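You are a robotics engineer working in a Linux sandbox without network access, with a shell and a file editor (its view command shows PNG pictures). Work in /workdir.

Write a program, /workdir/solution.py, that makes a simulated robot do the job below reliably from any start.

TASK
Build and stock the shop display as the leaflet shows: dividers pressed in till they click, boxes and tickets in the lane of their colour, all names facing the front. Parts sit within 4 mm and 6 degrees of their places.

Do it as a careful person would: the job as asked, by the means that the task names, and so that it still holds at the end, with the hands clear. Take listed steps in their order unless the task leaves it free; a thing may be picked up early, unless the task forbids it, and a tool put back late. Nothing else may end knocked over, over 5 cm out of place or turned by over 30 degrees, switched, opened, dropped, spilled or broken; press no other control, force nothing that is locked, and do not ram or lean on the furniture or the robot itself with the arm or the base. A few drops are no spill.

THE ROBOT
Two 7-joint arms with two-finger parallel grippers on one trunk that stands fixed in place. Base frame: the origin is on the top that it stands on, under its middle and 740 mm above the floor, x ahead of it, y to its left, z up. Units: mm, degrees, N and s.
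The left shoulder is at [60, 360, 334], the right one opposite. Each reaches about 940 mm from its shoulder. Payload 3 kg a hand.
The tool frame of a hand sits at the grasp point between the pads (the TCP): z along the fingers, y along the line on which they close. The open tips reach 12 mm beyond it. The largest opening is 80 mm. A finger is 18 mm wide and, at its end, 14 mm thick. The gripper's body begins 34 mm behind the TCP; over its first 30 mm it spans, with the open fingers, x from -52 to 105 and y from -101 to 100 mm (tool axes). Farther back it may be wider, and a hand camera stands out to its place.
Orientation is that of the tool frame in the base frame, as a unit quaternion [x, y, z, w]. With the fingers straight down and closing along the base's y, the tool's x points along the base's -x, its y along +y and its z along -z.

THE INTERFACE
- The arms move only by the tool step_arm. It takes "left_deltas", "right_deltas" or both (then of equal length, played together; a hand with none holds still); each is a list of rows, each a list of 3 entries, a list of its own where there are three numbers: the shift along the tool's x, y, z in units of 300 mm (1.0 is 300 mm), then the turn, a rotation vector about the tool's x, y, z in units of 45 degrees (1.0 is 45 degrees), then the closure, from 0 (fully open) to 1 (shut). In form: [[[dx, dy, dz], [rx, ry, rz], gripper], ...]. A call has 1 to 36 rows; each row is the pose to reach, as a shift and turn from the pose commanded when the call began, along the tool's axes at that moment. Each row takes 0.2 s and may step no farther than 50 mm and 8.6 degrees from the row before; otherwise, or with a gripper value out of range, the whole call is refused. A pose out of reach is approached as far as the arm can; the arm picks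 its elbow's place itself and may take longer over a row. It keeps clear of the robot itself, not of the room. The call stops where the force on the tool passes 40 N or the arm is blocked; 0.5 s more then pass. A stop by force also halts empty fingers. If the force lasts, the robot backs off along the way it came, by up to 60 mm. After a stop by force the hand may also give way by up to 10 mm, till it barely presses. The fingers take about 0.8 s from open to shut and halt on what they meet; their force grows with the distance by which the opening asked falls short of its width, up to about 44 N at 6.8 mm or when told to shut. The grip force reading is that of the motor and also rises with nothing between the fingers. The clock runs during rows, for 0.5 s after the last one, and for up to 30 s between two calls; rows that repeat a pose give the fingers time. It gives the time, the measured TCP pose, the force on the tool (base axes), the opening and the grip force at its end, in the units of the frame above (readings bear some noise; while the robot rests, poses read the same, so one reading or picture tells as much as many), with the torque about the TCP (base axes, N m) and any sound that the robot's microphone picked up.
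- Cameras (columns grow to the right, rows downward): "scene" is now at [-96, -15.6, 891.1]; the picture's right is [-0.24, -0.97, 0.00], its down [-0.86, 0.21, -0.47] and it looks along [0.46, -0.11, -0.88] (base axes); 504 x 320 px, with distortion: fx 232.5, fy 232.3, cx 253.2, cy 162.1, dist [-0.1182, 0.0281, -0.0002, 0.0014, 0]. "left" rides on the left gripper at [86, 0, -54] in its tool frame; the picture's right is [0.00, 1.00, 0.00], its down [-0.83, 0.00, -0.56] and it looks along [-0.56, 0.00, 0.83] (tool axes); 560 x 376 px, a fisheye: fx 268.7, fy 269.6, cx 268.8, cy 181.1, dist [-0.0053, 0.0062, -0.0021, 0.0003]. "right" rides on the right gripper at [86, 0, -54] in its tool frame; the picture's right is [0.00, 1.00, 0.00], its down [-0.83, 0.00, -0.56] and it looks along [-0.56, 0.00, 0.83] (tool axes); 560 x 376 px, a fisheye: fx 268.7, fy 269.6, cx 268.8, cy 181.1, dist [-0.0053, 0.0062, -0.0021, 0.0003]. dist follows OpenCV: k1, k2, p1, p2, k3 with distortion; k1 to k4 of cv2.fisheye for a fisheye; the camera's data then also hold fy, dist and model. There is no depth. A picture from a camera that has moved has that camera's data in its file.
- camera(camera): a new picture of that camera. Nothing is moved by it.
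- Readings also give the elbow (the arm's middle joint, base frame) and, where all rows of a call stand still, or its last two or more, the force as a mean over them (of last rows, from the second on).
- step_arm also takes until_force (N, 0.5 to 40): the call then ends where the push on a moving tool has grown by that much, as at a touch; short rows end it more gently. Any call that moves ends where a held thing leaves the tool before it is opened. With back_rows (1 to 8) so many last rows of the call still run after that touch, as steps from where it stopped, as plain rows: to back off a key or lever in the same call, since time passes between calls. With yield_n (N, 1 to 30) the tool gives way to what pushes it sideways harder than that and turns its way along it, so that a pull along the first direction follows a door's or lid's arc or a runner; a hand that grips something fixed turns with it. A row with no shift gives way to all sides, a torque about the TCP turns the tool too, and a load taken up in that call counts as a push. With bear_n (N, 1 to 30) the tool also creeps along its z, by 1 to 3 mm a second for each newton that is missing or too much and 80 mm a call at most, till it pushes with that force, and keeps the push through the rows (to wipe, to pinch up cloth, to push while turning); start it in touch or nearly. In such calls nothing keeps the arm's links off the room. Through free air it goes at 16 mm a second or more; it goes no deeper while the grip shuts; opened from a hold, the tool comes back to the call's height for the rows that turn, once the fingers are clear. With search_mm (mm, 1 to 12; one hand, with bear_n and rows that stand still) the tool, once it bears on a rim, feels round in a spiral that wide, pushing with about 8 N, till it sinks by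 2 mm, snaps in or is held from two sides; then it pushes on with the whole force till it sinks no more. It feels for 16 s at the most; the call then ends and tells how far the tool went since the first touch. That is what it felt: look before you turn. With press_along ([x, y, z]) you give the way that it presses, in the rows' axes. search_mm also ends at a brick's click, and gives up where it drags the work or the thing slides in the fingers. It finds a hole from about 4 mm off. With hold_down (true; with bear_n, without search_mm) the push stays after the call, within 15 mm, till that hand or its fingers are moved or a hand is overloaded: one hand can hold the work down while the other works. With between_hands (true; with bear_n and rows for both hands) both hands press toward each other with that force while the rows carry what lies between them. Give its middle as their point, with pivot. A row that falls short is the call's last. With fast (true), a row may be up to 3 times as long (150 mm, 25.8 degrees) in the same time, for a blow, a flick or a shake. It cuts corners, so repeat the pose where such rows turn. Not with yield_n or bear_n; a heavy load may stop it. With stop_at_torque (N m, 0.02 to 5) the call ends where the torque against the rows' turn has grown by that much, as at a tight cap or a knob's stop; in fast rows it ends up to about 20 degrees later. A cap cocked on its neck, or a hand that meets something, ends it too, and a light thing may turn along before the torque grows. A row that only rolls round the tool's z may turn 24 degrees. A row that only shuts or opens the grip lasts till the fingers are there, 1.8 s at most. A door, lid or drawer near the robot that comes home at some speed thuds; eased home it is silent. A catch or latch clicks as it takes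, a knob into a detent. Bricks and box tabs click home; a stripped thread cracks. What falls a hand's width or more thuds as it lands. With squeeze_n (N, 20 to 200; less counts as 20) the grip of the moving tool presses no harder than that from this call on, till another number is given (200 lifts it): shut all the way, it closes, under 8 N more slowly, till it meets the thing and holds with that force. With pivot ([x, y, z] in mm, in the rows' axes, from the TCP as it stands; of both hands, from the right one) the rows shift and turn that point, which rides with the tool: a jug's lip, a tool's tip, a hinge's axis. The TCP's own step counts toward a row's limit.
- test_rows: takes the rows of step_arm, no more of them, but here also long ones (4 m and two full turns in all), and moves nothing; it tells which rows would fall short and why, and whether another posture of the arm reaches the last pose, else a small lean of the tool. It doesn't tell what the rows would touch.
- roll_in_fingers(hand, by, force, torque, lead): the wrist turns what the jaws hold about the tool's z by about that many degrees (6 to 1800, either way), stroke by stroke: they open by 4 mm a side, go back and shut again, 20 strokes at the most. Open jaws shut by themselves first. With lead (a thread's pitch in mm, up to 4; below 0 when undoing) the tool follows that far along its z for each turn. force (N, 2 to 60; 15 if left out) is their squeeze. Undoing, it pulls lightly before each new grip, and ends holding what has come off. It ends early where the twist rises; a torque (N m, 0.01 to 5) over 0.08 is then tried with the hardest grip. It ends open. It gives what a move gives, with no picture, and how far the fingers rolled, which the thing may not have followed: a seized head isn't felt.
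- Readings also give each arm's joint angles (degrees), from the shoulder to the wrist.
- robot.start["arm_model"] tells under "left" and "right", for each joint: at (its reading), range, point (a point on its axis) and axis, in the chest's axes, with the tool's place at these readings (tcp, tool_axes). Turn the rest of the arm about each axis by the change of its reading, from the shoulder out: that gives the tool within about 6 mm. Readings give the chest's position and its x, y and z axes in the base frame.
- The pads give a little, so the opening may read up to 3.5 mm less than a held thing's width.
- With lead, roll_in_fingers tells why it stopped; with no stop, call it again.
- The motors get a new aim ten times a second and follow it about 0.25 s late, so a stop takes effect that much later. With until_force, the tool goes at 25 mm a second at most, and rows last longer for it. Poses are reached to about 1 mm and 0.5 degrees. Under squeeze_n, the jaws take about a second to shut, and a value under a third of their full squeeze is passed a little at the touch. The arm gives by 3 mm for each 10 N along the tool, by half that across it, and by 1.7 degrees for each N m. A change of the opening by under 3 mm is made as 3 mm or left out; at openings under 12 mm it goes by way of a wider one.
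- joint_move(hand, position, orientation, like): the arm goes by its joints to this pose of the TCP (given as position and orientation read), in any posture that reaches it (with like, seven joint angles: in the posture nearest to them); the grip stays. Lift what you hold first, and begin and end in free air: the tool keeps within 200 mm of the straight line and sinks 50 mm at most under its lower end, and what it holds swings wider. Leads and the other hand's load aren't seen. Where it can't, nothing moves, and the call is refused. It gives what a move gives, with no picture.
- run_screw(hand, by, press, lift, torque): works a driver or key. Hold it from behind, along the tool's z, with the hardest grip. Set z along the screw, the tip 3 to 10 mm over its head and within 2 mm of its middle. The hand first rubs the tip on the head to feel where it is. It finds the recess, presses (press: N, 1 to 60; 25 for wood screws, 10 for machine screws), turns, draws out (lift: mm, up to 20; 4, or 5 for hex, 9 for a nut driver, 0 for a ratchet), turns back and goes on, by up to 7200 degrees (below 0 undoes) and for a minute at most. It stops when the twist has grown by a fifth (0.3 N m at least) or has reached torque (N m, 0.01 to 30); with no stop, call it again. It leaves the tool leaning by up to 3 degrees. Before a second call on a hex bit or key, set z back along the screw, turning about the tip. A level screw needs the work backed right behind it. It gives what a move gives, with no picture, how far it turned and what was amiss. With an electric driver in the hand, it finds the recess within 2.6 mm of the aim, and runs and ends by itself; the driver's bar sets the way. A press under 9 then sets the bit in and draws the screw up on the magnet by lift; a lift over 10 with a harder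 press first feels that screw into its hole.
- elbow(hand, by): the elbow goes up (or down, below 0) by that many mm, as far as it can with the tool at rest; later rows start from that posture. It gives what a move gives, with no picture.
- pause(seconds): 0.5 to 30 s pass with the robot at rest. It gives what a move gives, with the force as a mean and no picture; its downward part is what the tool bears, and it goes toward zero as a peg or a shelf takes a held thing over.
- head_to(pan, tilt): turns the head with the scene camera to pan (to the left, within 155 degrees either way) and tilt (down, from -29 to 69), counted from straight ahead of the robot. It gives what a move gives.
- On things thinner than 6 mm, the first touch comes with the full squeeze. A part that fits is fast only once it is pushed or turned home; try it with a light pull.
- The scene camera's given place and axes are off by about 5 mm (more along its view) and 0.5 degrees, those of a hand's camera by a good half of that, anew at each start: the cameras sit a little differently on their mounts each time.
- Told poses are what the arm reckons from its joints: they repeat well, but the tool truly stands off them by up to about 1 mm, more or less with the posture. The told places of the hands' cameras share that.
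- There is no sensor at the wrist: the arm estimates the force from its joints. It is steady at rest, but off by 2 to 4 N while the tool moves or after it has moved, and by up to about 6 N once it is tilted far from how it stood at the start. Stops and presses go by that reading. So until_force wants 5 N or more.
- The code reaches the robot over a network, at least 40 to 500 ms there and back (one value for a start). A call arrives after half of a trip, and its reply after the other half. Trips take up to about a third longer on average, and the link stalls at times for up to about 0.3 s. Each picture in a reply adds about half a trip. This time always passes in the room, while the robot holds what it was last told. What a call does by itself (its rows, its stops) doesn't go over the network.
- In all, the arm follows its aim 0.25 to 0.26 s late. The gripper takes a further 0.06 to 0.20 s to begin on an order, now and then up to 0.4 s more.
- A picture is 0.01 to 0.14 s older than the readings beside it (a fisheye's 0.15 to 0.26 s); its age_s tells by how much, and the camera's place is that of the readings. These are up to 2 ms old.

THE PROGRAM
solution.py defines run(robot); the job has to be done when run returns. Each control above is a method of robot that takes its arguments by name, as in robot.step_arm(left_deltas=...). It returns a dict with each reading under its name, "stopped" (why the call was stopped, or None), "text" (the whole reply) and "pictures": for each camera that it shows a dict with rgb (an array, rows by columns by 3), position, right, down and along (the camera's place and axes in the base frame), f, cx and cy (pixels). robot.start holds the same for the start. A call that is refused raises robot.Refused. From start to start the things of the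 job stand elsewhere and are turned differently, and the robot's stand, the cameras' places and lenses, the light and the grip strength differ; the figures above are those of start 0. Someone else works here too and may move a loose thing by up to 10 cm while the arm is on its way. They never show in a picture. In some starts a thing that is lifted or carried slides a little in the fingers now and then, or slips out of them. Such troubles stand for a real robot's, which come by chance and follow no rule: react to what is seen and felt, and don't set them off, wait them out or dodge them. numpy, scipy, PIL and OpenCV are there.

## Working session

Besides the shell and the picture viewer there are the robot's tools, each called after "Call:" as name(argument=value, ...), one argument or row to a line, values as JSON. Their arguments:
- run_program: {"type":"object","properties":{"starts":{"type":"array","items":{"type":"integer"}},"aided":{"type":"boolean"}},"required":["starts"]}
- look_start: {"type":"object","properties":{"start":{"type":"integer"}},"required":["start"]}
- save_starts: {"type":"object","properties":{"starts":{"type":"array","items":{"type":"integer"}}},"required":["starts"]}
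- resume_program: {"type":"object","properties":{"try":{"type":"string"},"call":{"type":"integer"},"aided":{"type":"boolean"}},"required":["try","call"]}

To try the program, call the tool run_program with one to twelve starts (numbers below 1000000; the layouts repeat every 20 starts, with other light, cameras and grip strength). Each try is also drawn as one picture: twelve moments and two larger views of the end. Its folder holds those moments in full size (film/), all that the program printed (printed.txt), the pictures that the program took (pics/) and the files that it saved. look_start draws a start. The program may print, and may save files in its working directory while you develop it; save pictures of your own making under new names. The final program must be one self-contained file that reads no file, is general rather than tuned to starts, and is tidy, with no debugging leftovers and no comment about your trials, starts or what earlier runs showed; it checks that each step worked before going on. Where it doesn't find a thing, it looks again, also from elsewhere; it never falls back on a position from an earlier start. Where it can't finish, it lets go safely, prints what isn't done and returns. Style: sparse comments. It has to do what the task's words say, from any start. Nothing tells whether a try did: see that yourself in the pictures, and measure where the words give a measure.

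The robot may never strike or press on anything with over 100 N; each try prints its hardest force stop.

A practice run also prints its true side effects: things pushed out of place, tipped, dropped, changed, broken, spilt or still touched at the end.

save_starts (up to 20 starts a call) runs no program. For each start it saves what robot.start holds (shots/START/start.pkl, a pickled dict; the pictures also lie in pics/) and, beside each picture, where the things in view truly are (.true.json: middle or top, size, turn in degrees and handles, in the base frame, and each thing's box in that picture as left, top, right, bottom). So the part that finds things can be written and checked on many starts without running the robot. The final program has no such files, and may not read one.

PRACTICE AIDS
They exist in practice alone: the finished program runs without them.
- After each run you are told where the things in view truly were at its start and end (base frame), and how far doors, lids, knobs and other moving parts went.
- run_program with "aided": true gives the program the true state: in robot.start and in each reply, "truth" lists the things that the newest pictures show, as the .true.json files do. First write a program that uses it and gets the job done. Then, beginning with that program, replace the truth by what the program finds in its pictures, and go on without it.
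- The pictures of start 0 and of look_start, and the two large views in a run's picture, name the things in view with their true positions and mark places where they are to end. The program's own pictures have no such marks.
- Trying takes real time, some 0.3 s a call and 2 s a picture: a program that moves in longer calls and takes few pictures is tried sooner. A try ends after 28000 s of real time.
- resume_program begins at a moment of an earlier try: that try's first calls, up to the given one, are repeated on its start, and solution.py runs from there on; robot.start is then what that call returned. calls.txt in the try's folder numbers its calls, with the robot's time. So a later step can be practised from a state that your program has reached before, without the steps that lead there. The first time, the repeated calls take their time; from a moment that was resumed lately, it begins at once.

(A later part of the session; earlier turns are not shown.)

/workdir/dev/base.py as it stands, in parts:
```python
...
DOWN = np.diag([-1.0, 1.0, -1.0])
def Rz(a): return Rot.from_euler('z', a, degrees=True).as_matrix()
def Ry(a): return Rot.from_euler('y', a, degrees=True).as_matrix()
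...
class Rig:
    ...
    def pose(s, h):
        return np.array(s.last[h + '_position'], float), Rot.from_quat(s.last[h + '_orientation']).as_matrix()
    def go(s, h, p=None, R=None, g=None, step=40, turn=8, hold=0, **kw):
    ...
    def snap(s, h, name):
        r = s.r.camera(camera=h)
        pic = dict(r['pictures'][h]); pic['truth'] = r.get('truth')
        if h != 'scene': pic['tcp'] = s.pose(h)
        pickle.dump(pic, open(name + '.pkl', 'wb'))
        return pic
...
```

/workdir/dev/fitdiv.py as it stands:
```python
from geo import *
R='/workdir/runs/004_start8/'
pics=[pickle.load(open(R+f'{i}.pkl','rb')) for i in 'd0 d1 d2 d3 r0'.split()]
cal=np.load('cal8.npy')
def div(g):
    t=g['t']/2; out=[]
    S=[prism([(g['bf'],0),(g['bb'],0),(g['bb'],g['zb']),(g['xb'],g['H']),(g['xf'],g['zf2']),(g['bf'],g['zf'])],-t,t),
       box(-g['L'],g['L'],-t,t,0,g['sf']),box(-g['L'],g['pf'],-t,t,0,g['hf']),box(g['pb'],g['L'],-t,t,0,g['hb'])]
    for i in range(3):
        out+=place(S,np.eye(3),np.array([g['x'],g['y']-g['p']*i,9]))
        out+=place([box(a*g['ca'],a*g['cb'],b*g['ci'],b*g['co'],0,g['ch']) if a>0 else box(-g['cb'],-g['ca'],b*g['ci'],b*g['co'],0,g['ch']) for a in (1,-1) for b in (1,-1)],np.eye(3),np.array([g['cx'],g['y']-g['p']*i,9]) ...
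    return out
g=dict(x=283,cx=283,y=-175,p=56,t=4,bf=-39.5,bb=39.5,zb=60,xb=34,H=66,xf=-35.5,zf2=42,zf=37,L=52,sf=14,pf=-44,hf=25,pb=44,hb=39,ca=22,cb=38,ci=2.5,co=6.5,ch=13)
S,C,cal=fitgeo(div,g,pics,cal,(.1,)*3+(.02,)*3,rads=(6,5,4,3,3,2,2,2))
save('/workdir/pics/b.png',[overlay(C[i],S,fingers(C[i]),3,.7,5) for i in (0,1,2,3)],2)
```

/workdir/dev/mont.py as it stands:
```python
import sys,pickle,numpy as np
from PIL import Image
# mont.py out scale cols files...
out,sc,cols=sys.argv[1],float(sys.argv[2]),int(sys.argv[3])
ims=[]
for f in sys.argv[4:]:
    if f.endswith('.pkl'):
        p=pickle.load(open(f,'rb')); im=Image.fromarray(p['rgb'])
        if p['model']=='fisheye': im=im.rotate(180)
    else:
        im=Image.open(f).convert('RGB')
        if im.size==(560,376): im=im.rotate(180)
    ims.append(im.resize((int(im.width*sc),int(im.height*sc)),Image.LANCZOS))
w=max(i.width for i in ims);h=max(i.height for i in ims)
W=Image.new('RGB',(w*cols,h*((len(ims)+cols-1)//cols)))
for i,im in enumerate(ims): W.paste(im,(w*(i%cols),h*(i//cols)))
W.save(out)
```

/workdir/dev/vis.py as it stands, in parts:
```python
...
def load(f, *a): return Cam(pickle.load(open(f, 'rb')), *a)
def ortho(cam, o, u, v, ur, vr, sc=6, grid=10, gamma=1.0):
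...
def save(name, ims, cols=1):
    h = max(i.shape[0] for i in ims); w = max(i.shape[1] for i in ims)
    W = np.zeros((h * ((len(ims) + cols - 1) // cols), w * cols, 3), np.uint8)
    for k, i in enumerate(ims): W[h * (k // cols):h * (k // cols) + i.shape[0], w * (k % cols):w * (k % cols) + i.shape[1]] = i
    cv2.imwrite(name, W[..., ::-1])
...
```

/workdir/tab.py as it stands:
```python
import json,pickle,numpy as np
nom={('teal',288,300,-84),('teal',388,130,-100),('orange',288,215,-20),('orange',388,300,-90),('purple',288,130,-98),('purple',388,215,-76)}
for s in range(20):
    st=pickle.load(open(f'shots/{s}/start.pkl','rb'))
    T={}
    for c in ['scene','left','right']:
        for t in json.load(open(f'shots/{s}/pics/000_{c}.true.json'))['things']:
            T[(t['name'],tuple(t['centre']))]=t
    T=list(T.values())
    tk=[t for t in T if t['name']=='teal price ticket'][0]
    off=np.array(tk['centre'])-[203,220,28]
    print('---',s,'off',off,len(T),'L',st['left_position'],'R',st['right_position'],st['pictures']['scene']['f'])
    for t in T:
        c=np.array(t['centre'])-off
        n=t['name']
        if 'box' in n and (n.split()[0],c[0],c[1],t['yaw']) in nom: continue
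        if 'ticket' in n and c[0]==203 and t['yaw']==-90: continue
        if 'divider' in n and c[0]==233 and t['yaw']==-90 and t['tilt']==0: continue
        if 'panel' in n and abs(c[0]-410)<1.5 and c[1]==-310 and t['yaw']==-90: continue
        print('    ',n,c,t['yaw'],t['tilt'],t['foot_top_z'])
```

View /workdir/pics/a.png

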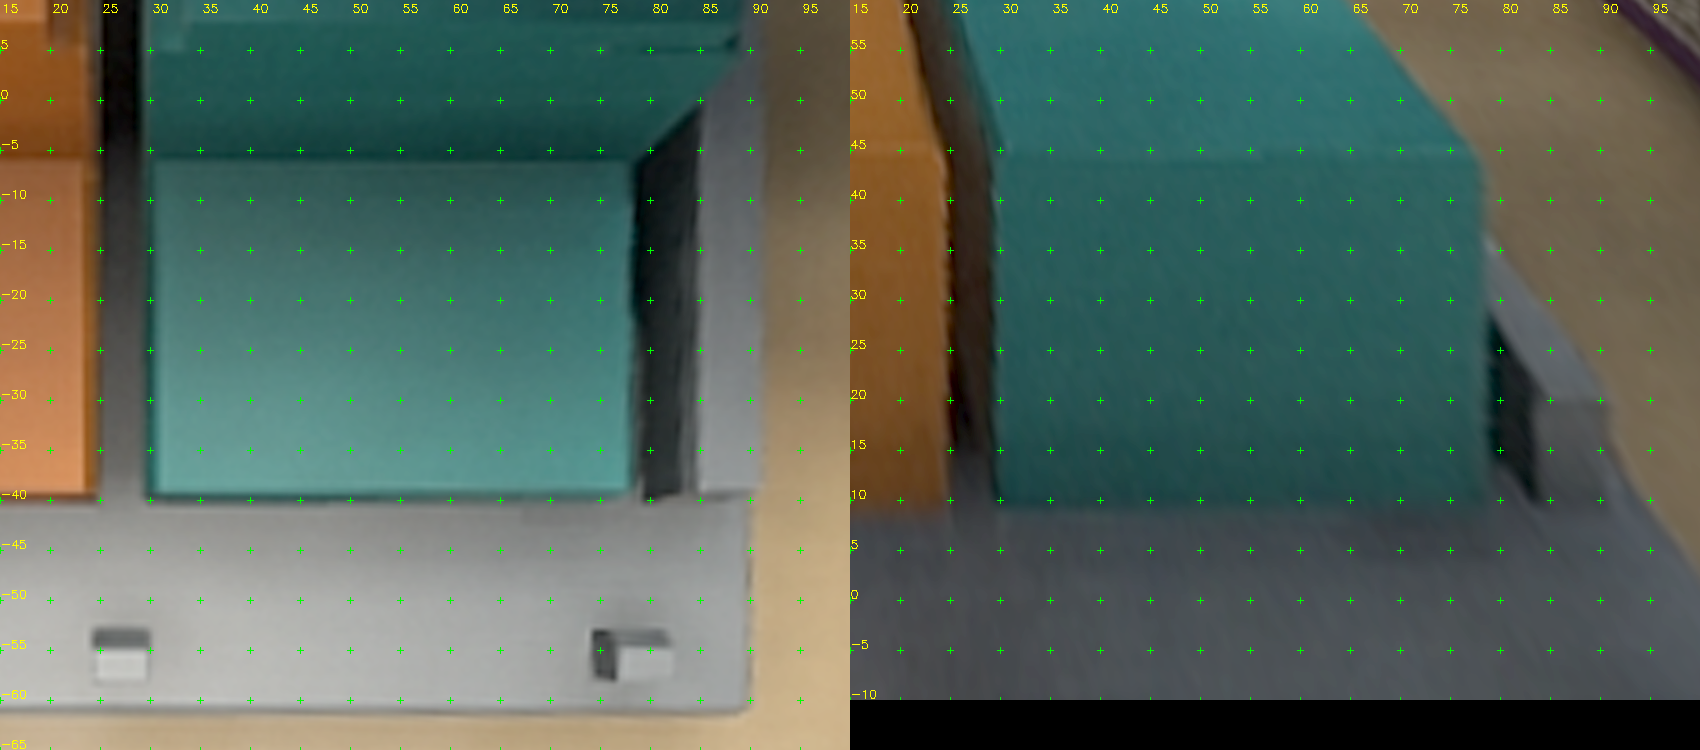

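View /workdir/pics/b.png

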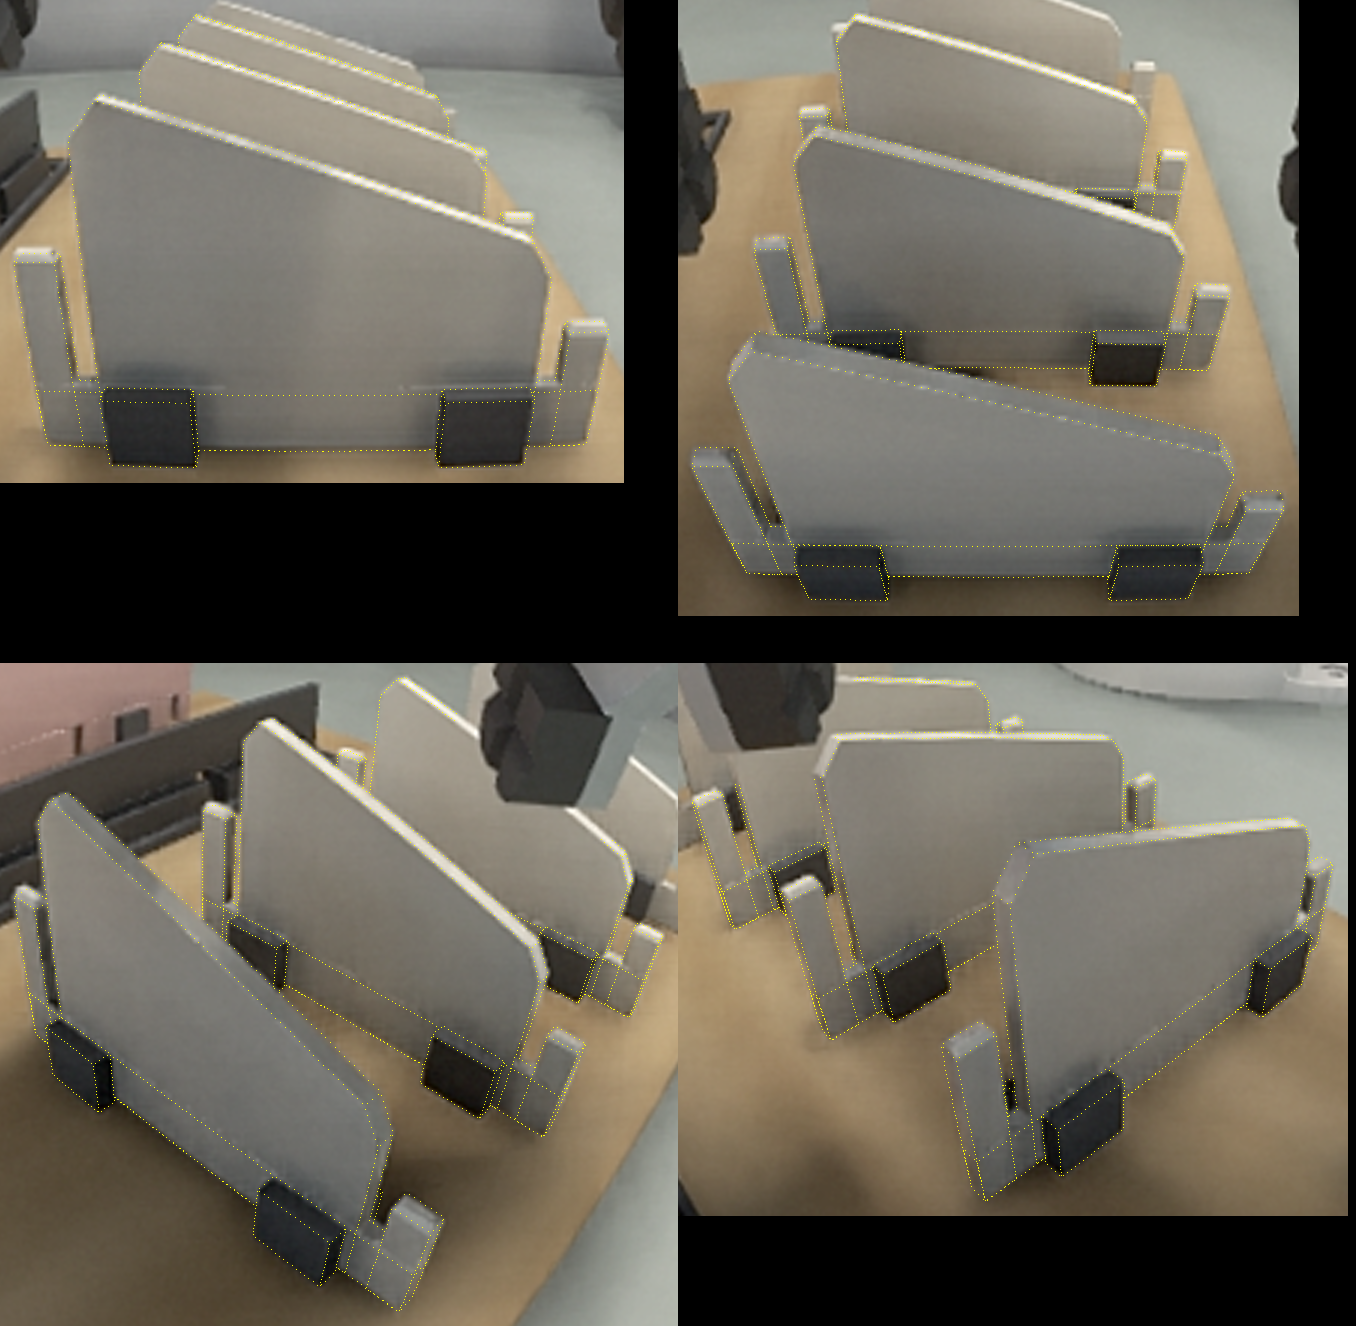

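```bash
cd /workdir; cat >> dev/base.py <<'E'
    def show(s, h, tag=''):
        L = s.last; p, R = s.pose(h)
        extra = [l for l in L['text'].split('\n') if not l.startswith(('left_', 'right_', 'chest', 'head', 'time', 'left joints', 'right joints'))]
        print(tag, 't', L['time'], p, Rot.from_matrix(R @ DOWN.T).as_euler('xyz', degrees=True).round(2), 'F', L[h + '_contact_force'], 'M', L[h + '_moment'], 'w', L[h + '_grip_width'], L[h + '_grasp_force'], extra or '')
    def fine(s, h, p, R, g=None, n=3):
        s.go(h, p, R, g, hold=1)
        for _ in range(n):
            q, Q = s.pose(h)
            if np.linalg.norm(q - p) < 0.25 and Rot.from_matrix(Q @ R.T).magnitude() < 0.002: break
            s.go(h, p, R, hold=1)
    def width(s, h, w, **kw):
        s.grip[h] = 1 - w / 80
        s.last = s.r.step_arm(**{h + '_deltas': [[[0, 0, 0], [0, 0, 0], s.grip[h]]] * 2}, **kw)

def view(g, h, name, at, yaw, down, dist):
    R = Rz(yaw) @ Ry(down - 56) @ DOWN
    c = np.array(at, float) - dist * (R @ [-0.56, 0, 0.83])
    g.go(h, c - R @ [86, 0, -54], R, hold=1)
    return g.snap(h, name)
E
cat dev/base.py > solution.py; cat >> solution.py <<'E'

def run(robot):
    g = Rig(robot)
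    g.go('right', [430, -150, 260], DOWN); g.show('right', 'arrive')
    for k in range(2):
        g.last = robot.pause(seconds=0.5); g.show('right', 'pause')
    for k in range(3):
        g.go('right', [430, -150, 260], DOWN); g.show('right', 'again')
    g.snap('right', 'hr')
    view(g, 'left', 'h0', [410, -150, 290], -90, 0, 290)
    g.go('right', [430, -100, 260], Rz(-90) @ DOWN, hold=2); g.snap('right', 'hr1')
    g.snap('left', 'h1')
    g.go('right', [430, -100, 260], Rz(90) @ DOWN, g=0.9, hold=2); g.snap('right', 'hr2')
    g.snap('left', 'h2')
    g.go('left', [350, 250, 280], DOWN)
    R = Ry(30) @ DOWN
    G = np.array([24, 0, 53.])
    g.go('right', [330, -175, 200], R, g=0.7)
    P = np.array([282.5, -175, 9]) + G
    g.fine('right', P + [0, 0, 40], R); g.show('right', 'above'); print(g.last['right_joint angles'], g.last['right_elbow'])
    g.snap('right', 'p0')
    g.fine('right', P, R); g.show('right', 'at')
    g.width('right', 0); g.show('right', 'shut')
    g.go('right', P + [0, 0, 80], R, step=15); g.show('right', 'lifted')
    T = np.array([352.5, 10 + 81, 17]) + G
    g.fine('right', T + [0, 0, 70], R); g.show('right', 'over')
    g.fine('right', T + [0, 0, 42], R); g.show('right', 'hover')
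    g.snap('right', 'p1')
    for dz in (36, 30, 20, 12, 8, 5, 3, 2, 1, 0, -1, -2, -3):
        g.go('right', T + [0, 0, dz], R, step=5, hold=2); g.show('right', f'dz {dz}')
        if g.last['stopped'] or abs(g.last['right_contact_force'][2]) > 25: break
    g.snap('right', 'p2')
    g.width('right', 20); g.show('right', 'open')
    g.go('right', T + [0, 0, 70], R)
    g.snap('right', 'p3')
    print([t for t in g.last['truth'] if 'divider' in t['name']])
E
```

```text
(no output)
```

Call:
run_program(
  starts=[8],
  aided=true,
)

```text
start 8: the program ran to its end; ended at 68 s after 54 calls; force stops 0; side effects: none; picture: runs/005_start8/film.png
truly, at the start (base frame, mm): front rail middle [390.0, -260.0, 26.0], turned -90.0 degrees; back panel middle [460.0, -260.0, 85.0], turned -90.0 degrees; teal floss box middle [338.0, 350.0, 45.0], turned -84.0 degrees; teal floss box middle [456.0, 178.0, 45.0], turned 110.0 degrees; teal price ticket middle [253.0, 270.0, 28.0], turned -90.0 degrees; orange plaster box middle [338.0, 265.0, 45.0], turned -20.0 degrees; orange plaster box middle [438.0, 350.0, 45.0], turned -90.0 degrees; orange price ticket middle [253.0, 190.0, 28.0], turned -90.0 degrees; purple cotton bud box middle [351.0, 182.0, 45.0], turned 176.0 degrees; purple cotton bud box middle [438.0, 265.0, 45.0], turned -76.0 degrees; purple price ticket middle [253.0, 350.0, 28.0], turned -90.0 degrees; lane divider middle [283.0, -175.0, 42.0], turned -90.0 degrees; lane divider middle [283.0, -231.0, 42.0], turned -90.0 degrees; lane divider middle [283.0, -287.0, 42.0], turned -90.0 degrees; lane divider middle [283.0, -343.0, 42.0], turned -90.0 degrees; display leaflet middle [615.0, 350.0, 133.0], turned -92.0 degrees
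truly, at the end (base frame, mm): front rail middle [390.0, -260.0, 26.0], turned -90.0 degrees; back panel middle [460.0, -260.0, 85.0], turned -90.0 degrees; teal floss box middle [338.0, 350.0, 45.0], turned -84.0 degrees; teal floss box middle [456.0, 178.0, 45.0], turned 110.0 degrees; teal price ticket middle [253.0, 270.0, 28.0], turned -90.0 degrees; orange plaster box middle [338.0, 265.0, 45.0], turned -20.0 degrees; orange plaster box middle [438.0, 350.0, 45.0], turned -90.0 degrees; orange price ticket middle [253.0, 190.0, 28.0], turned -90.0 degrees; purple cotton bud box middle [351.0, 182.0, 45.0], turned 176.0 degrees; purple cotton bud box middle [438.0, 265.0, 45.0], turned -76.0 degrees; purple price ticket middle [253.0, 350.0, 28.0], turned -90.0 degrees; lane divider middle [353.0, 91.0, 51.0], turned -90.0 degrees; lane divider middle [283.0, -231.0, 42.0], turned -90.0 degrees; lane divider middle [283.0, -287.0, 42.0], turned -90.0 degrees; lane divider middle [283.0, -343.0, 42.0], turned -90.0 degrees; display base middle [353.0, 10.0, 34.0], turned -90.0 degrees
0.07 30.13  0.26] F [-0.9, 0.4, -0.4] M [-0.1, 0.01, 0.05] w 4.0 28.0 
lifted t 37.2 [ 306. -175.  142.] [ 0.07 30.13  0.26] F [0.0, 0.2, -0.5] M [-0.15, 0.05, -0.07] w 4.0 28.3 
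over t 43.0 [375.6  91.2 139.5] [-1.300e-01  3.013e+01 -3.000e-02] F [-0.4, 0.3, 0.2] M [-0.16, 0.09, -0.09] w 4.0 28.0 
hover t 47.2 [375.9  91.  112.5] [-0.07 30.02 -0.26] F [-0.1, -0.9, -0.3] M [-0.12, 0.23, -0.05] w 4.0 28.1 
dz 36 t 48.9 [376.7  90.6 105.8] [-0.06 30.02  0.22] F [-0.4, 0.0, 0.1] M [-0.21, 0.01, -0.08] w 4.0 28.4 
dz 30 t 50.4 [376.1  90.9  99.7] [ 0.06 30.02 -0.22] F [-0.2, 1.1, 0.8] M [-0.32, -0.07, -0.02] w 4.0 28.1 
dz 20 t 51.9 [376.   90.8  90.5] [ 0.07 30.02  0.26] F [-0.3, 0.4, 0.0] M [-0.13, 0.07, -0.06] w 4.0 27.8 
dz 12 t 53.3 [377.4  90.9  81.5] [-0.16 29.8  -0.16] F [-0.3, -0.2, 0.5] M [-0.23, 0.02, -0.06] w 4.0 27.6 
dz 8 t 54.6 [376.1  90.9  78.2] [-0.16 29.8  -0.16] F [0.2, 1.1, -0.1] M [-0.36, 0.1, 0.03] w 4.0 28.2 
dz 5 t 55.8 [376.8  91.4  75.1] [-0.07 30.27 -0.26] F [-1.0, 0.1, -0.8] M [-0.29, -0.04, 0.01] w 4.0 27.6 
dz 3 t 57.1 [376.8  91.1  73.2] [ 0.36 30.13  0.45] F [0.1, -0.1, -0.6] M [-0.43, -0.02, -0.03] w 4.0 28.5 
dz 2 t 58.4 [376.8  91.6  72.3] [-0.29 29.91 -0.2 ] F [0.5, 0.6, 2.8] M [-0.3, 0.17, 0.02] w 4.0 27.7 
dz 1 t 59.6 [376.7  90.4  72.4] [ 0.38 29.8   0.1 ] F [2.5, 0.3, 4.7] M [-0.19, 0.14, -0.04] w 4.0 27.7 
dz 0 t 60.9 [377.2  91.2  71.2] [-3.000e-02  3.016e+01 -1.300e-01] F [2.0, -1.1, 6.3] M [-0.13, 0.08, -0.08] w 4.0 27.8 ['heard: snap']
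dz -1 t 62.1 [377.2  91.2  71.1] [ 0.09 30.13 -0.09] F [2.1, -1.1, 11.5] M [-0.18, 0.2, -0.11] w 4.0 27.8 
dz -2 t 63.4 [377.3  91.2  71.1] [1.300e-01 3.013e+01 3.000e-02] F [1.5, -3.6, 20.0] M [-0.24, 0.17, -0.3] w 4.0 28.0 
dz -3 t 64.7 [377.3  91.3  70.8] [-0.22 29.29  0.06] F [0.0, -6.8, 32.3] M [-0.29, -0.03, -0.23] w 4.0 28.3 
open t 66.8 [377.2  91.2  70.8] [-0.25 29.07 -0.07] F [-0.8, 0.5, 0.4] M [-0.28, -0.01, -0.07] w 19.9 0.1 
[{'name': 'lane divider', 'centre': [353.0, 91.0, 51.0], 'size': [4.0, 104.0, 66.0], 'yaw': -90.0, 'tilt': 0, 'foot_top_z': [18.0, 84.0]}, {'name': 'lane divider', 'centre': [283.0, -231.0, 42.0], 'size': [4.0, 104.0, 66.0], 'yaw': -90.0, 'tilt': 0, 'foot_top_z': [9.0, 75.0]}, {'name': 'lane divider', 'centre': [283.0, -287.0, 42.0], 'size': [4.0, 104.0, 66.0], 'yaw': -90.0, 'tilt': 0, 'foot_top_z': [9.0, 75.0]}, {'name': 'lane divider', 'centre': [283.0, -343.0, 42.0], 'size': [4.0, 104.0, 66.0], 'yaw': -90.0, 'tilt': 0, 'foot_top_z': [9.0, 75.0]}]
```

```bash
cd /workdir; head -16 runs/005_start8/printed.txt; cat > /tmp/t.py <<'E'
import sys; sys.path.insert(0,'/workdir/dev')
from geo import *
R='runs/005_start8/'
cal=np.load('dev/cal8.npy')
ims=[]
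for n,m in (('h0','hr'),('h1','hr1'),('h2','hr2')):
    c=load(R+n+'.pkl',cal[:3],cal[3:]); p,Q=pickle.load(open(R+m+'.pkl','rb'))['tcp']
    if n=='h0': ims.append(ortho(c,p,Q[:,0],-Q[:,2],(-80,130),(-30,200),4,20))
    else: ims.append(ortho(c,p,Q[:,1],-Q[:,2],(-110,110),(-30,200),4,20))
save('pics/a.png',ims[:2],2)
E
python3 /tmp/t.py; R=runs/005_start8; python3 dev/mont.py pics/b.png 1.3 2 $R/p0.pkl $R/p1.pkl $R/p2.pkl $R/h2.pkl
```

```text
arrive t 1.8 [ 429.3 -150.4  260. ] [ 0.   -0.34  0.  ] F [0.9, 1.2, 0.3] M [-0.25, 0.17, 0.2] w 80.0 0.1 
pause t 3.0 [ 429.7 -150.4  260. ] [ 0.   -0.11  0.  ] F [0.5, 0.8, 0.2] M [-0.2, 0.11, 0.18] w 80.0 0.1 
pause t 4.1 [ 429.7 -150.4  260. ] [ 0.   -0.11  0.  ] F [0.5, 0.8, 0.2] M [-0.19, 0.11, 0.17] w 80.0 0.0 
again t 5.0 [ 429.9 -149.3  260. ] [ 0.   -0.11  0.  ] F [0.9, 0.8, 0.2] M [-0.19, 0.16, 0.18] w 80.0 0.1 
again t 5.9 [ 429.7 -150.5  260. ] [0.   0.46 0.  ] F [0.6, 0.8, -0.8] M [-0.19, 0.1, 0.21] w 80.0 0.0 
again t 6.7 [ 430.9 -150.3  260. ] [ 0.   -0.11  0.  ] F [0.9, 1.4, -1.0] M [-0.26, 0.13, 0.18] w 80.0 0.0 
above t 29.2 [ 306.3 -174.8  102.4] [-2.000e-02  3.016e+01  3.500e-01] F [-0.6, 0.4, 0.5] M [-0.05, 0.11, 0.02] w 24.1 0.0 
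[-68.5, -15.7, 102.1, 153.1, 35.9, 58.0, 1.3] [98.2, -235.0, 634.0]
at t 33.9 [ 307.4 -174.9   62.1] [-3.000e-02  3.013e+01 -1.300e-01] F [-0.8, 1.2, -0.2] M [-0.14, 0.02, 0.08] w 24.1 0.0 
shut t 35.4 [ 307.5 -175.    62.1] [ 0.07 30.13  0.26] F [-0.9, 0.4, -0.4] M [-0.1, 0.01, 0.05] w 4.0 28.0 
lifted t 37.2 [ 306. -175.  142.] [ 0.07 30.13  0.26] F [0.0, 0.2, -0.5] M [-0.15, 0.05, -0.07] w 4.0 28.3 
over t 43.0 [375.6  91.2 139.5] [-1.300e-01  3.013e+01 -3.000e-02] F [-0.4, 0.3, 0.2] M [-0.16, 0.09, -0.09] w 4.0 28.0 
hover t 47.2 [375.9  91.  112.5] [-0.07 30.02 -0.26] F [-0.1, -0.9, -0.3] M [-0.12, 0.23, -0.05] w 4.0 28.1 
dz 36 t 48.9 [376.7  90.6 105.8] [-0.06 30.02  0.22] F [-0.4, 0.0, 0.1] M [-0.21, 0.01, -0.08] w 4.0 28.4 
dz 30 t 50.4 [376.1  90.9  99.7] [ 0.06 30.02 -0.22] F [-0.2, 1.1, 0.8] M [-0.32, -0.07, -0.02] w 4.0 28.1 
dz 20 t 51.9 [376.   90.8  90.5] [ 0.07 30.02  0.26] F [-0.3, 0.4, 0.0] M [-0.13, 0.07, -0.06] w 4.0 27.8 
```

View /workdir/pics/a.png

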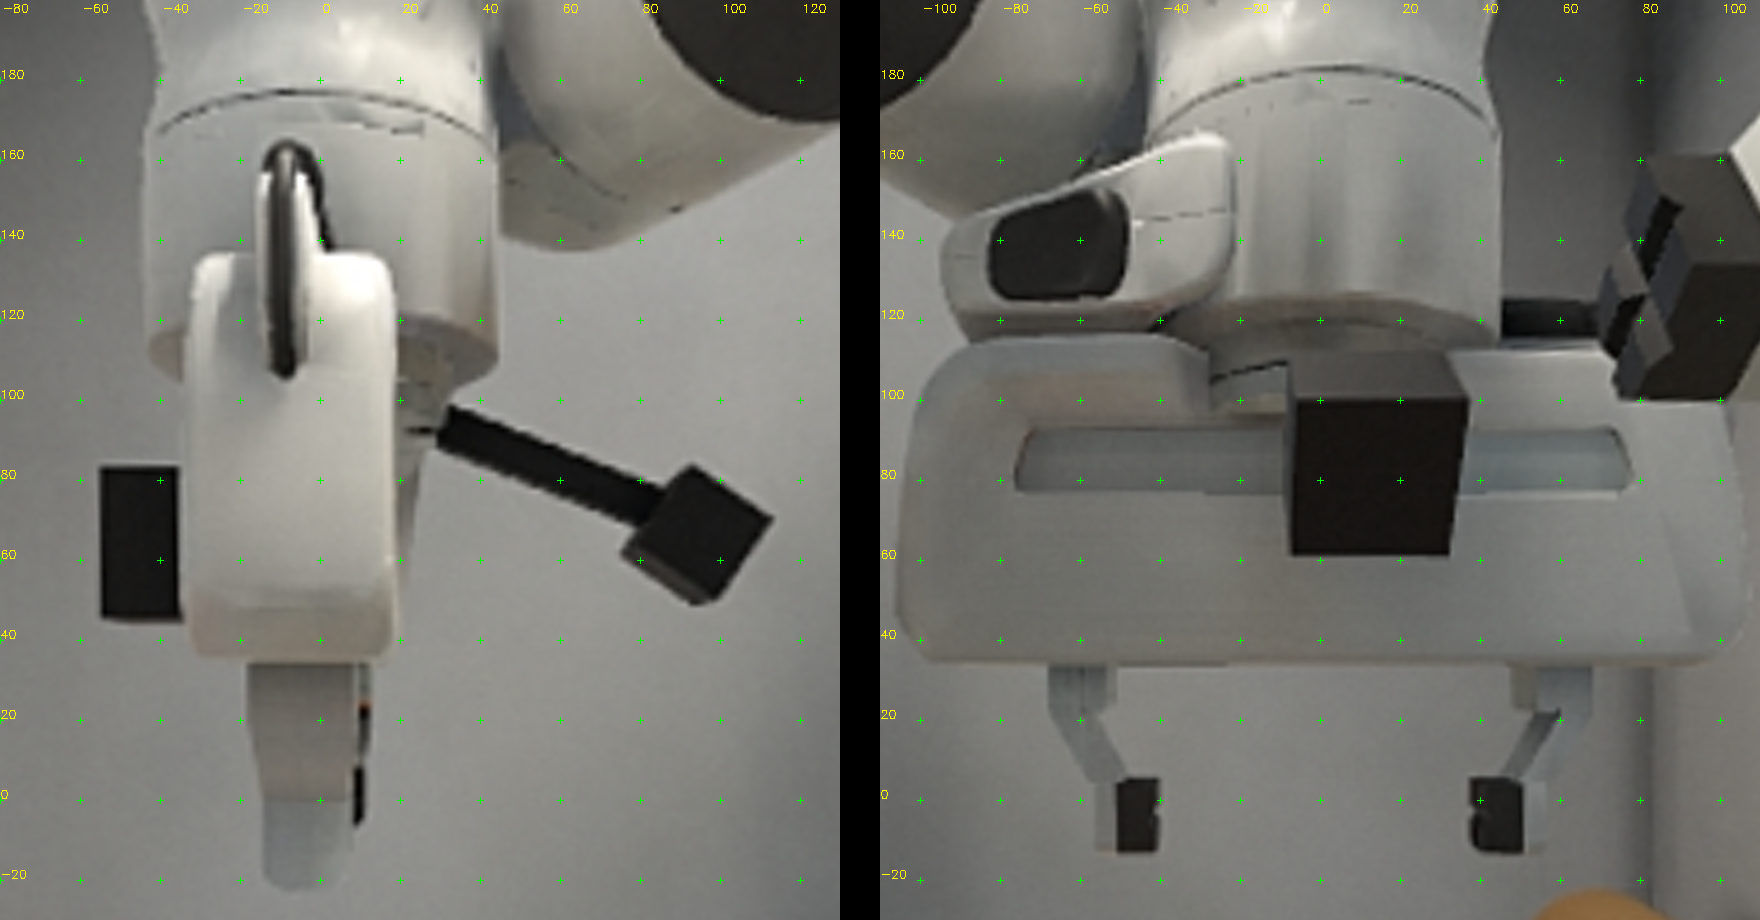

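View /workdir/pics/b.png

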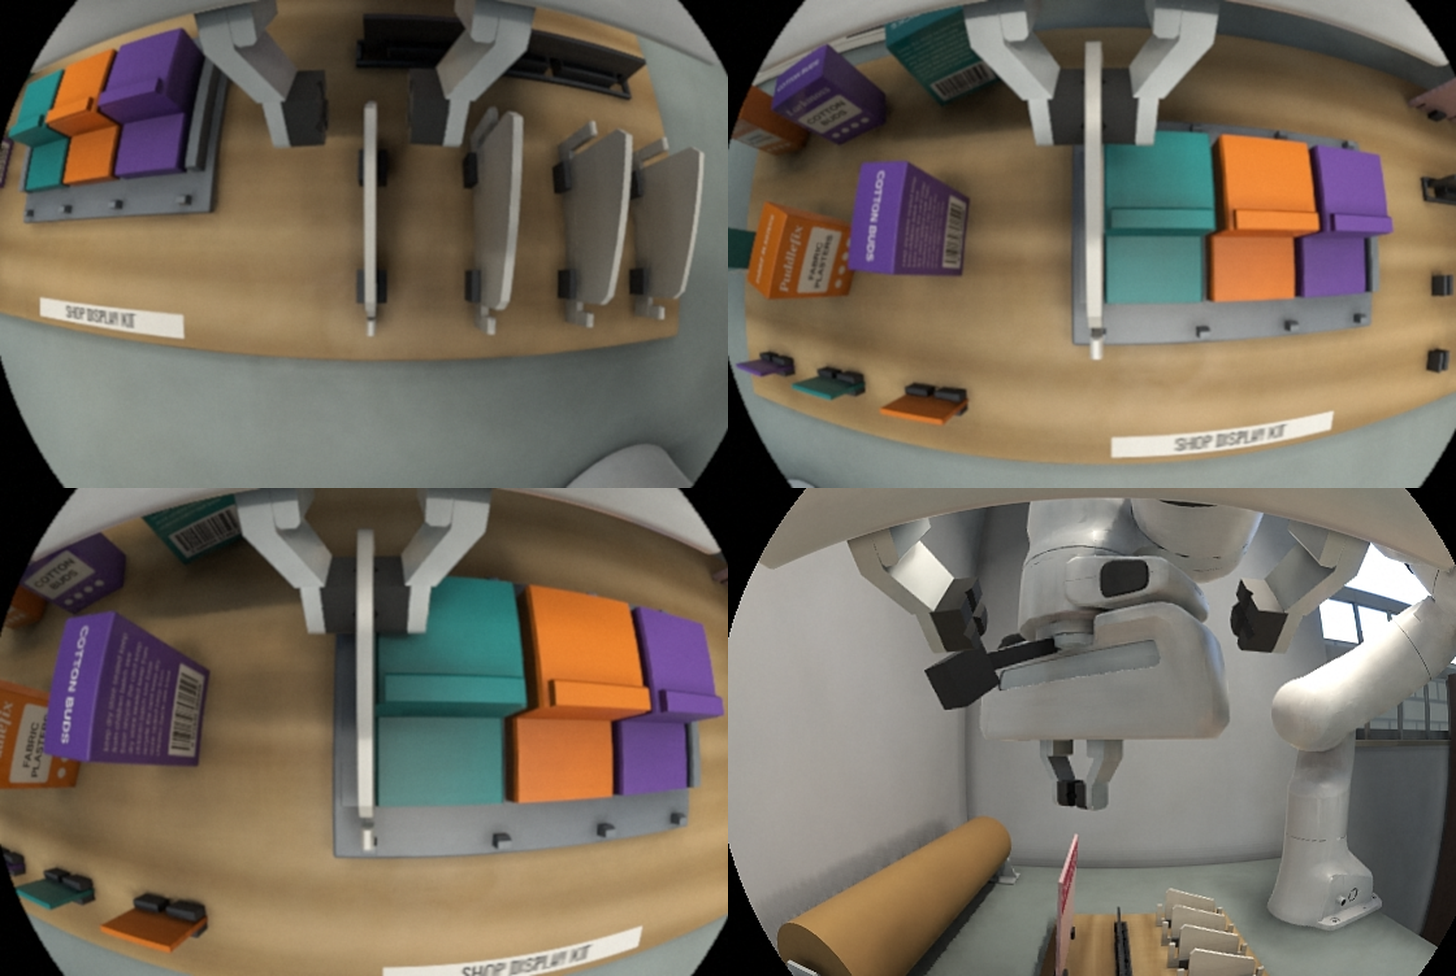

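```bash
cd /workdir
mv tab.py dev/
cat > dev/base.py <<'E'
import numpy as np, pickle, time
from scipy.spatial.transform import Rotation as Rot

DOWN = np.diag([-1.0, 1.0, -1.0])
def Rz(a): return Rot.from_euler('z', a, degrees=True).as_matrix()
def Ry(a): return Rot.from_euler('y', a, degrees=True).as_matrix()
def Rx(a): return Rot.from_euler('x', a, degrees=True).as_matrix()
def rot(v): return Rot.from_rotvec(v, degrees=True).as_matrix()
def log(R): return Rot.from_matrix(R).as_rotvec(degrees=True)

class Rig:
    def __init__(s, robot):
        s.r = robot; s.last = robot.start
        s.grip = {h: float(np.clip(1 - s.last[h + '_grip_width'] / 80, 0, 1)) for h in ('left', 'right')}
        s.cmd = {h: s.pose(h) for h in s.grip}
    def pose(s, h):
        return np.array(s.last[h + '_position'], float), Rot.from_quat(s.last[h + '_orientation']).as_matrix()
    def split(s, h, p, R):
        sg = 1 if h == 'left' else -1
        z = R[:, 2]; a = np.cross([0, 0, -1], z); n = np.linalg.norm(a)
        sw = a / (n + 1e-12) * np.degrees(np.arctan2(n, -z[2]))
        psi = log(rot(sw).T @ R @ DOWN)[2]
        mid = np.degrees(np.arctan2(p[1] - sg * 360, p[0] - 60)) - sg * 45
        return sw, (psi - mid + 180) % 360 - 180 + mid
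    def go(s, h, p=None, R=None, w=None, step=35, turn=8, hold=1, free=True, **kw):
        p0, R0 = s.cmd[h]
        p = p0 if p is None else np.array(p, float); R = R0 if R is None else R
        if w is not None: s.grip[h] = 1 - w / 80
        a0, b0 = s.split(h, p0, R0); a1, b1 = s.split(h, p, R)
        n = int(max(1, np.ceil(np.linalg.norm(p - p0) / step), np.ceil(np.hypot(np.linalg.norm(a1 - a0), b1 - b0) / turn * 1.05)))
        path = [(p0 + (p - p0) * t, rot(a0 + (a1 - a0) * t) @ Rz(b0 + (b1 - b0) * t) @ DOWN) for t in np.arange(1, n + 1) / n]
        m = 20 if abs(b1 - b0) > 120 else 33
        for i in range(0, n, m):
            q, Q = s.cmd[h]; part = path[i:i + m] + ([path[-1]] * hold if i + m >= n else [])
            rows = [[list(Q.T @ (a - q) / 300), list(log(Q.T @ B) / 45), s.grip[h]] for a, B in part]
            s.last = s.r.step_arm(**{h + '_deltas': rows}, **kw); s.cmd[h] = part[-1]
            mp, mR = s.pose(h)
            if s.last['stopped']:
                print('STOP', s.last['stopped']); s.cmd[h] = mp, mR; break
            if free:
                e = np.linalg.norm(mp - part[-1][0])
                if e > 3: print('SHORT', h, e, mp, part[-1][0], s.last[h + '_joint angles'])
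                k = 1 if e > 3 else min(1, 0.35 + np.linalg.norm(part[-1][0] - q) / 400)
                s.cmd[h] = part[-1][0] + k * (mp - part[-1][0]), rot((1 if e > 3 else 0.3) * log(mR @ part[-1][1].T)) @ part[-1][1]
        return s.last
    def snap(s, h, name):
        r = s.r.camera(camera=h)
        pic = dict(r['pictures'][h]); pic['truth'] = r.get('truth'); pic['w'] = s.last.get(h + '_grip_width')
        if h != 'scene': pic['tcp'] = s.pose(h)
        pickle.dump(pic, open(name + '.pkl', 'wb'))
        return pic
    def show(s, h, tag=''):
        L = s.last; p, R = s.pose(h)
        extra = [l for l in L['text'].split('\n') if not l.startswith(('left_', 'right_', 'chest', 'head', 'time', 'left joints', 'right joints'))]
        print(tag, p, 'F', L[h + '_contact_force'], 'w', L[h + '_grip_width'], L[h + '_grasp_force'], extra or '')
    def truth(s, key): print([(t['centre'], t['yaw'], t['tilt'], t['foot_top_z']) for t in s.last['truth'] if key in t['name']])

def view(g, h, name, at, yaw, down, dist):
    R = Rz(yaw) @ Ry(down - 56) @ DOWN
    c = np.array(at, float) - dist * (R @ [-0.56, 0, 0.83])
    g.go(h, c - R @ [86, 0, -54], R)
    return g.snap(h, name)
E
cat dev/base.py > solution.py; cat >> solution.py <<'E'

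def run(robot):
    g = Rig(robot); h = 'right'
    g.go('left', [400, 150, 280], DOWN)
    R = Ry(30) @ DOWN; G = np.array([24, 0, 53.])
    g.go(h, [350, -175, 230], R, w=24)
    for i in range(4):
        P = np.array([282.5, -175 - 56 * i, 9]) + G
        T = np.array([352.5, 10 + 81 - 54 * i, 18]) + G
        g.go(h, P + [0, 0, 70], R, w=24); g.go(h, P + [0, 0, 20], R); g.go(h, P, R, step=10); g.go(h, w=0)
        g.go(h, P + [0, 0, 80], R, step=20)
        if i == 0: g.go('left', [430, 380, 300], DOWN)
        g.go(h, T + [0, 0, 70], R); g.go(h, T + [0, 0, 42], R)
        g.go(h, T + [0, 0, 8], R, step=4, until_force=8, free=False)
        g.go(h, T + [0, 0, -5], R, step=1.5, free=False); g.show(h, 'pressed')
        g.go(h, T + [0, 0, 0], R, free=False); g.go(h, w=20); g.go(h, T + [0, 0, 70], R)
    R = Rz(90) @ DOWN
    g.go(h, [380, -200, 230], R, w=40)
    g.go(h, [465, -285, 230], R); g.go(h, [465, -285, 195], R); g.snap(h, 'pn0')
    g.go(h, [465, -285, 153], R, step=10); g.go(h, w=0); g.show(h, 'panel')
    g.go(h, [460, -285, 155], R, step=3); g.show(h, 'panel'); g.snap(h, 'pn1')
    g.go(h, [460, -385, 155], R, step=10); g.show(h, 'panel slid'); g.go(h, w=30)
    g.go(h, [460, -385, 210], R); g.snap(h, 'pn2'); g.truth('panel')
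    g.go(h, [386, -225, 210], R); g.go(h, [392, -225, 90], R); g.snap(h, 'rl0')
    g.go(h, [393, -225, 44], R, step=10); g.go(h, w=0); g.show(h, 'rail')
    g.go(h, [393, -225, 70], R, step=10); g.go(h, [360, -225, 150], R); g.snap(h, 'rl1')
    g.go(h, [400, -150, 170], Rz(180) @ DOWN); g.snap(h, 'rl2')
    g.go('left', [400, 150, 250], Rz(-90) @ DOWN)
    view(g, 'left', 'ra', [365, -150, 150], -90, 15, 250)
    g.go(h, [400, -130, 170], Rz(135) @ DOWN); g.snap(h, 'rl3'); g.snap('left', 'rb')
    g.go(h, [400, -130, 170], Rz(0) @ DOWN); g.snap(h, 'rl4'); g.snap('left', 'rc')
    g.go('left', [430, 380, 300], DOWN)
    g.go(h, [310.5, 45, 120], R); g.go(h, [310.5, 45, 92], R); g.snap(h, 'rl5')
    g.go(h, [310.5, 45, 48], R, step=2, until_force=10, free=False); g.show(h, 'rail in')
    g.go(h, w=20); g.go(h, [310.5, 45, 150], R)
    g.go(h, [400, -300, 260], DOWN)
    view(g, 'left', 'f0', [310, 10, 30], 0, 45, 170); g.truth('rail')
    view(g, 'left', 'f1', [310, -30, 30], -20, 50, 160)
    view(g, 'left', 'f2', [310, 10, 30], -90, 65, 160)
    view(g, 'left', 'f3', [310, 60, 30], -90, 60, 160)
    g.go('left', [400, 100, 250], DOWN); g.go('left', [430, 450, 330], DOWN)
    g.go(h, [300, 0, 200], DOWN, w=80)
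    view(g, h, 't0', [253, 190, 28], 0, 45, 150)
    view(g, h, 't1', [253, 190, 28], 60, 50, 150)
    g.go(h, [300, 190, 140], Rz(170) @ DOWN)
    view(g, h, 't2', [253, 230, 28], 170, 50, 160)
E
```

```text
(no output)
```

Call:
run_program(
  starts=[8],
  aided=true,
)

```text
start 8: the program ran to its end; ended at 183 s after 108 calls; force stops 0; side effects: none; picture: runs/006_start8/film.png
truly, at the start (base frame, mm): front rail middle [390.0, -260.0, 26.0], turned -90.0 degrees; back panel middle [460.0, -260.0, 85.0], turned -90.0 degrees; teal floss box middle [338.0, 350.0, 45.0], turned -84.0 degrees; teal floss box middle [456.0, 178.0, 45.0], turned 110.0 degrees; teal price ticket middle [253.0, 270.0, 28.0], turned -90.0 degrees; orange plaster box middle [338.0, 265.0, 45.0], turned -20.0 degrees; orange plaster box middle [438.0, 350.0, 45.0], turned -90.0 degrees; orange price ticket middle [253.0, 190.0, 28.0], turned -90.0 degrees; purple cotton bud box middle [351.0, 182.0, 45.0], turned 176.0 degrees; purple cotton bud box middle [438.0, 265.0, 45.0], turned -76.0 degrees; purple price ticket middle [253.0, 350.0, 28.0], turned -90.0 degrees; lane divider middle [283.0, -175.0, 42.0], turned -90.0 degrees; lane divider middle [283.0, -231.0, 42.0], turned -90.0 degrees; lane divider middle [283.0, -287.0, 42.0], turned -90.0 degrees; lane divider middle [283.0, -343.0, 42.0], turned -90.0 degrees; display leaflet middle [615.0, 350.0, 133.0], turned -92.0 degrees
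truly, at the end (base frame, mm): front rail middle [305.0, 10.0, 46.0], turned -90.0 degrees; back panel middle [459.0, -357.0, 85.0], turned -91.0 degrees; teal floss box middle [338.0, 350.0, 45.0], turned -84.0 degrees; teal floss box middle [456.0, 178.0, 45.0], turned 110.0 degrees; teal price ticket middle [253.0, 270.0, 28.0], turned -90.0 degrees; orange plaster box middle [338.0, 265.0, 45.0], turned -20.0 degrees; orange plaster box middle [438.0, 350.0, 45.0], turned -90.0 degrees; orange price ticket middle [253.0, 190.0, 28.0], turned -90.0 degrees; purple cotton bud box middle [351.0, 182.0, 45.0], turned 176.0 degrees; purple cotton bud box middle [438.0, 265.0, 45.0], turned -76.0 degrees; purple price ticket middle [253.0, 350.0, 28.0], turned -90.0 degrees; lane divider middle [353.0, 91.0, 51.0], turned -90.0 degrees; lane divider middle [353.0, 37.0, 52.0], turned -90.0 degrees; lane divider middle [353.0, -17.0, 51.0], turned -90.0 degrees; lane divider middle [353.0, -71.0, 51.0], turned -90.0 degrees; display base middle [353.0, 10.0, 34.0], turned -90.0 degrees
pressed [377.4  91.2  70.8] F [-3.9, -2.3, 11.1] w 4.0 27.7 ['heard: snap']
pressed [377.9  37.4  71.9] F [0.2, -1.6, 13.4] w 4.0 27.5 
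pressed [377.1 -16.7  70.8] F [-1.3, 1.6, 12.4] w 4.0 28.5 ['heard: snap']
pressed [376.6 -70.8  70.9] F [-3.8, -1.9, 15.9] w 4.0 28.3 ['heard: snap']
panel [ 465.3 -285.   153.2] F [0.7, 0.5, 1.0] w 4.0 27.7 
panel [ 461.  -284.3  154.2] F [3.9, 0.5, -2.9] w 4.0 28.3 
panel slid [ 460.2 -385.4  154.4] F [3.6, 4.1, -1.2] w 4.2 28.2 
[([459.0, -357.0, 85.0], -91.0, 4, [9.0, 161.0])]
rail [ 392.6 -225.2   43.9] F [1.9, 2.8, -0.2] w 3.2 27.9 
STOP stopped in row 11 (right hand): the force on the tool changed by as much as was asked; the commanded pose now lies on the row's line, as far along as the tool got
rail in [309.4  45.5  76.3] F [-0.1, 1.4, 3.5] w 3.2 27.5 ["stopped in row 11 (right hand): the force on the tool changed by as much as was asked; the commanded pose now lies on the row's line, as far along as the tool got"]
[([305.0, 10.0, 46.0], -90.0, 0, [29.0, 63.0])]
```

```bash
cd /workdir; R=runs/006_start8; cat > /tmp/t.py <<'E'
import sys; sys.path.insert(0,'/workdir/dev')
from geo import *
R='runs/006_start8/'
def im(n,g=.6):
    p=pickle.load(open(R+n+'.pkl','rb')); a=(255*(p['rgb'][::-1,::-1]/255.)**g).astype(np.uint8)
    return cv2.resize(a,None,fx=1.15,fy=1.15,interpolation=cv2.INTER_CUBIC)
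save('pics/a.png',[im(n) for n in 'pn0 pn1 rl0 rl1 ra rc f0 t0 t2'.split()],3)
E
python3 /tmp/t.py
```

```text
(no output)
```

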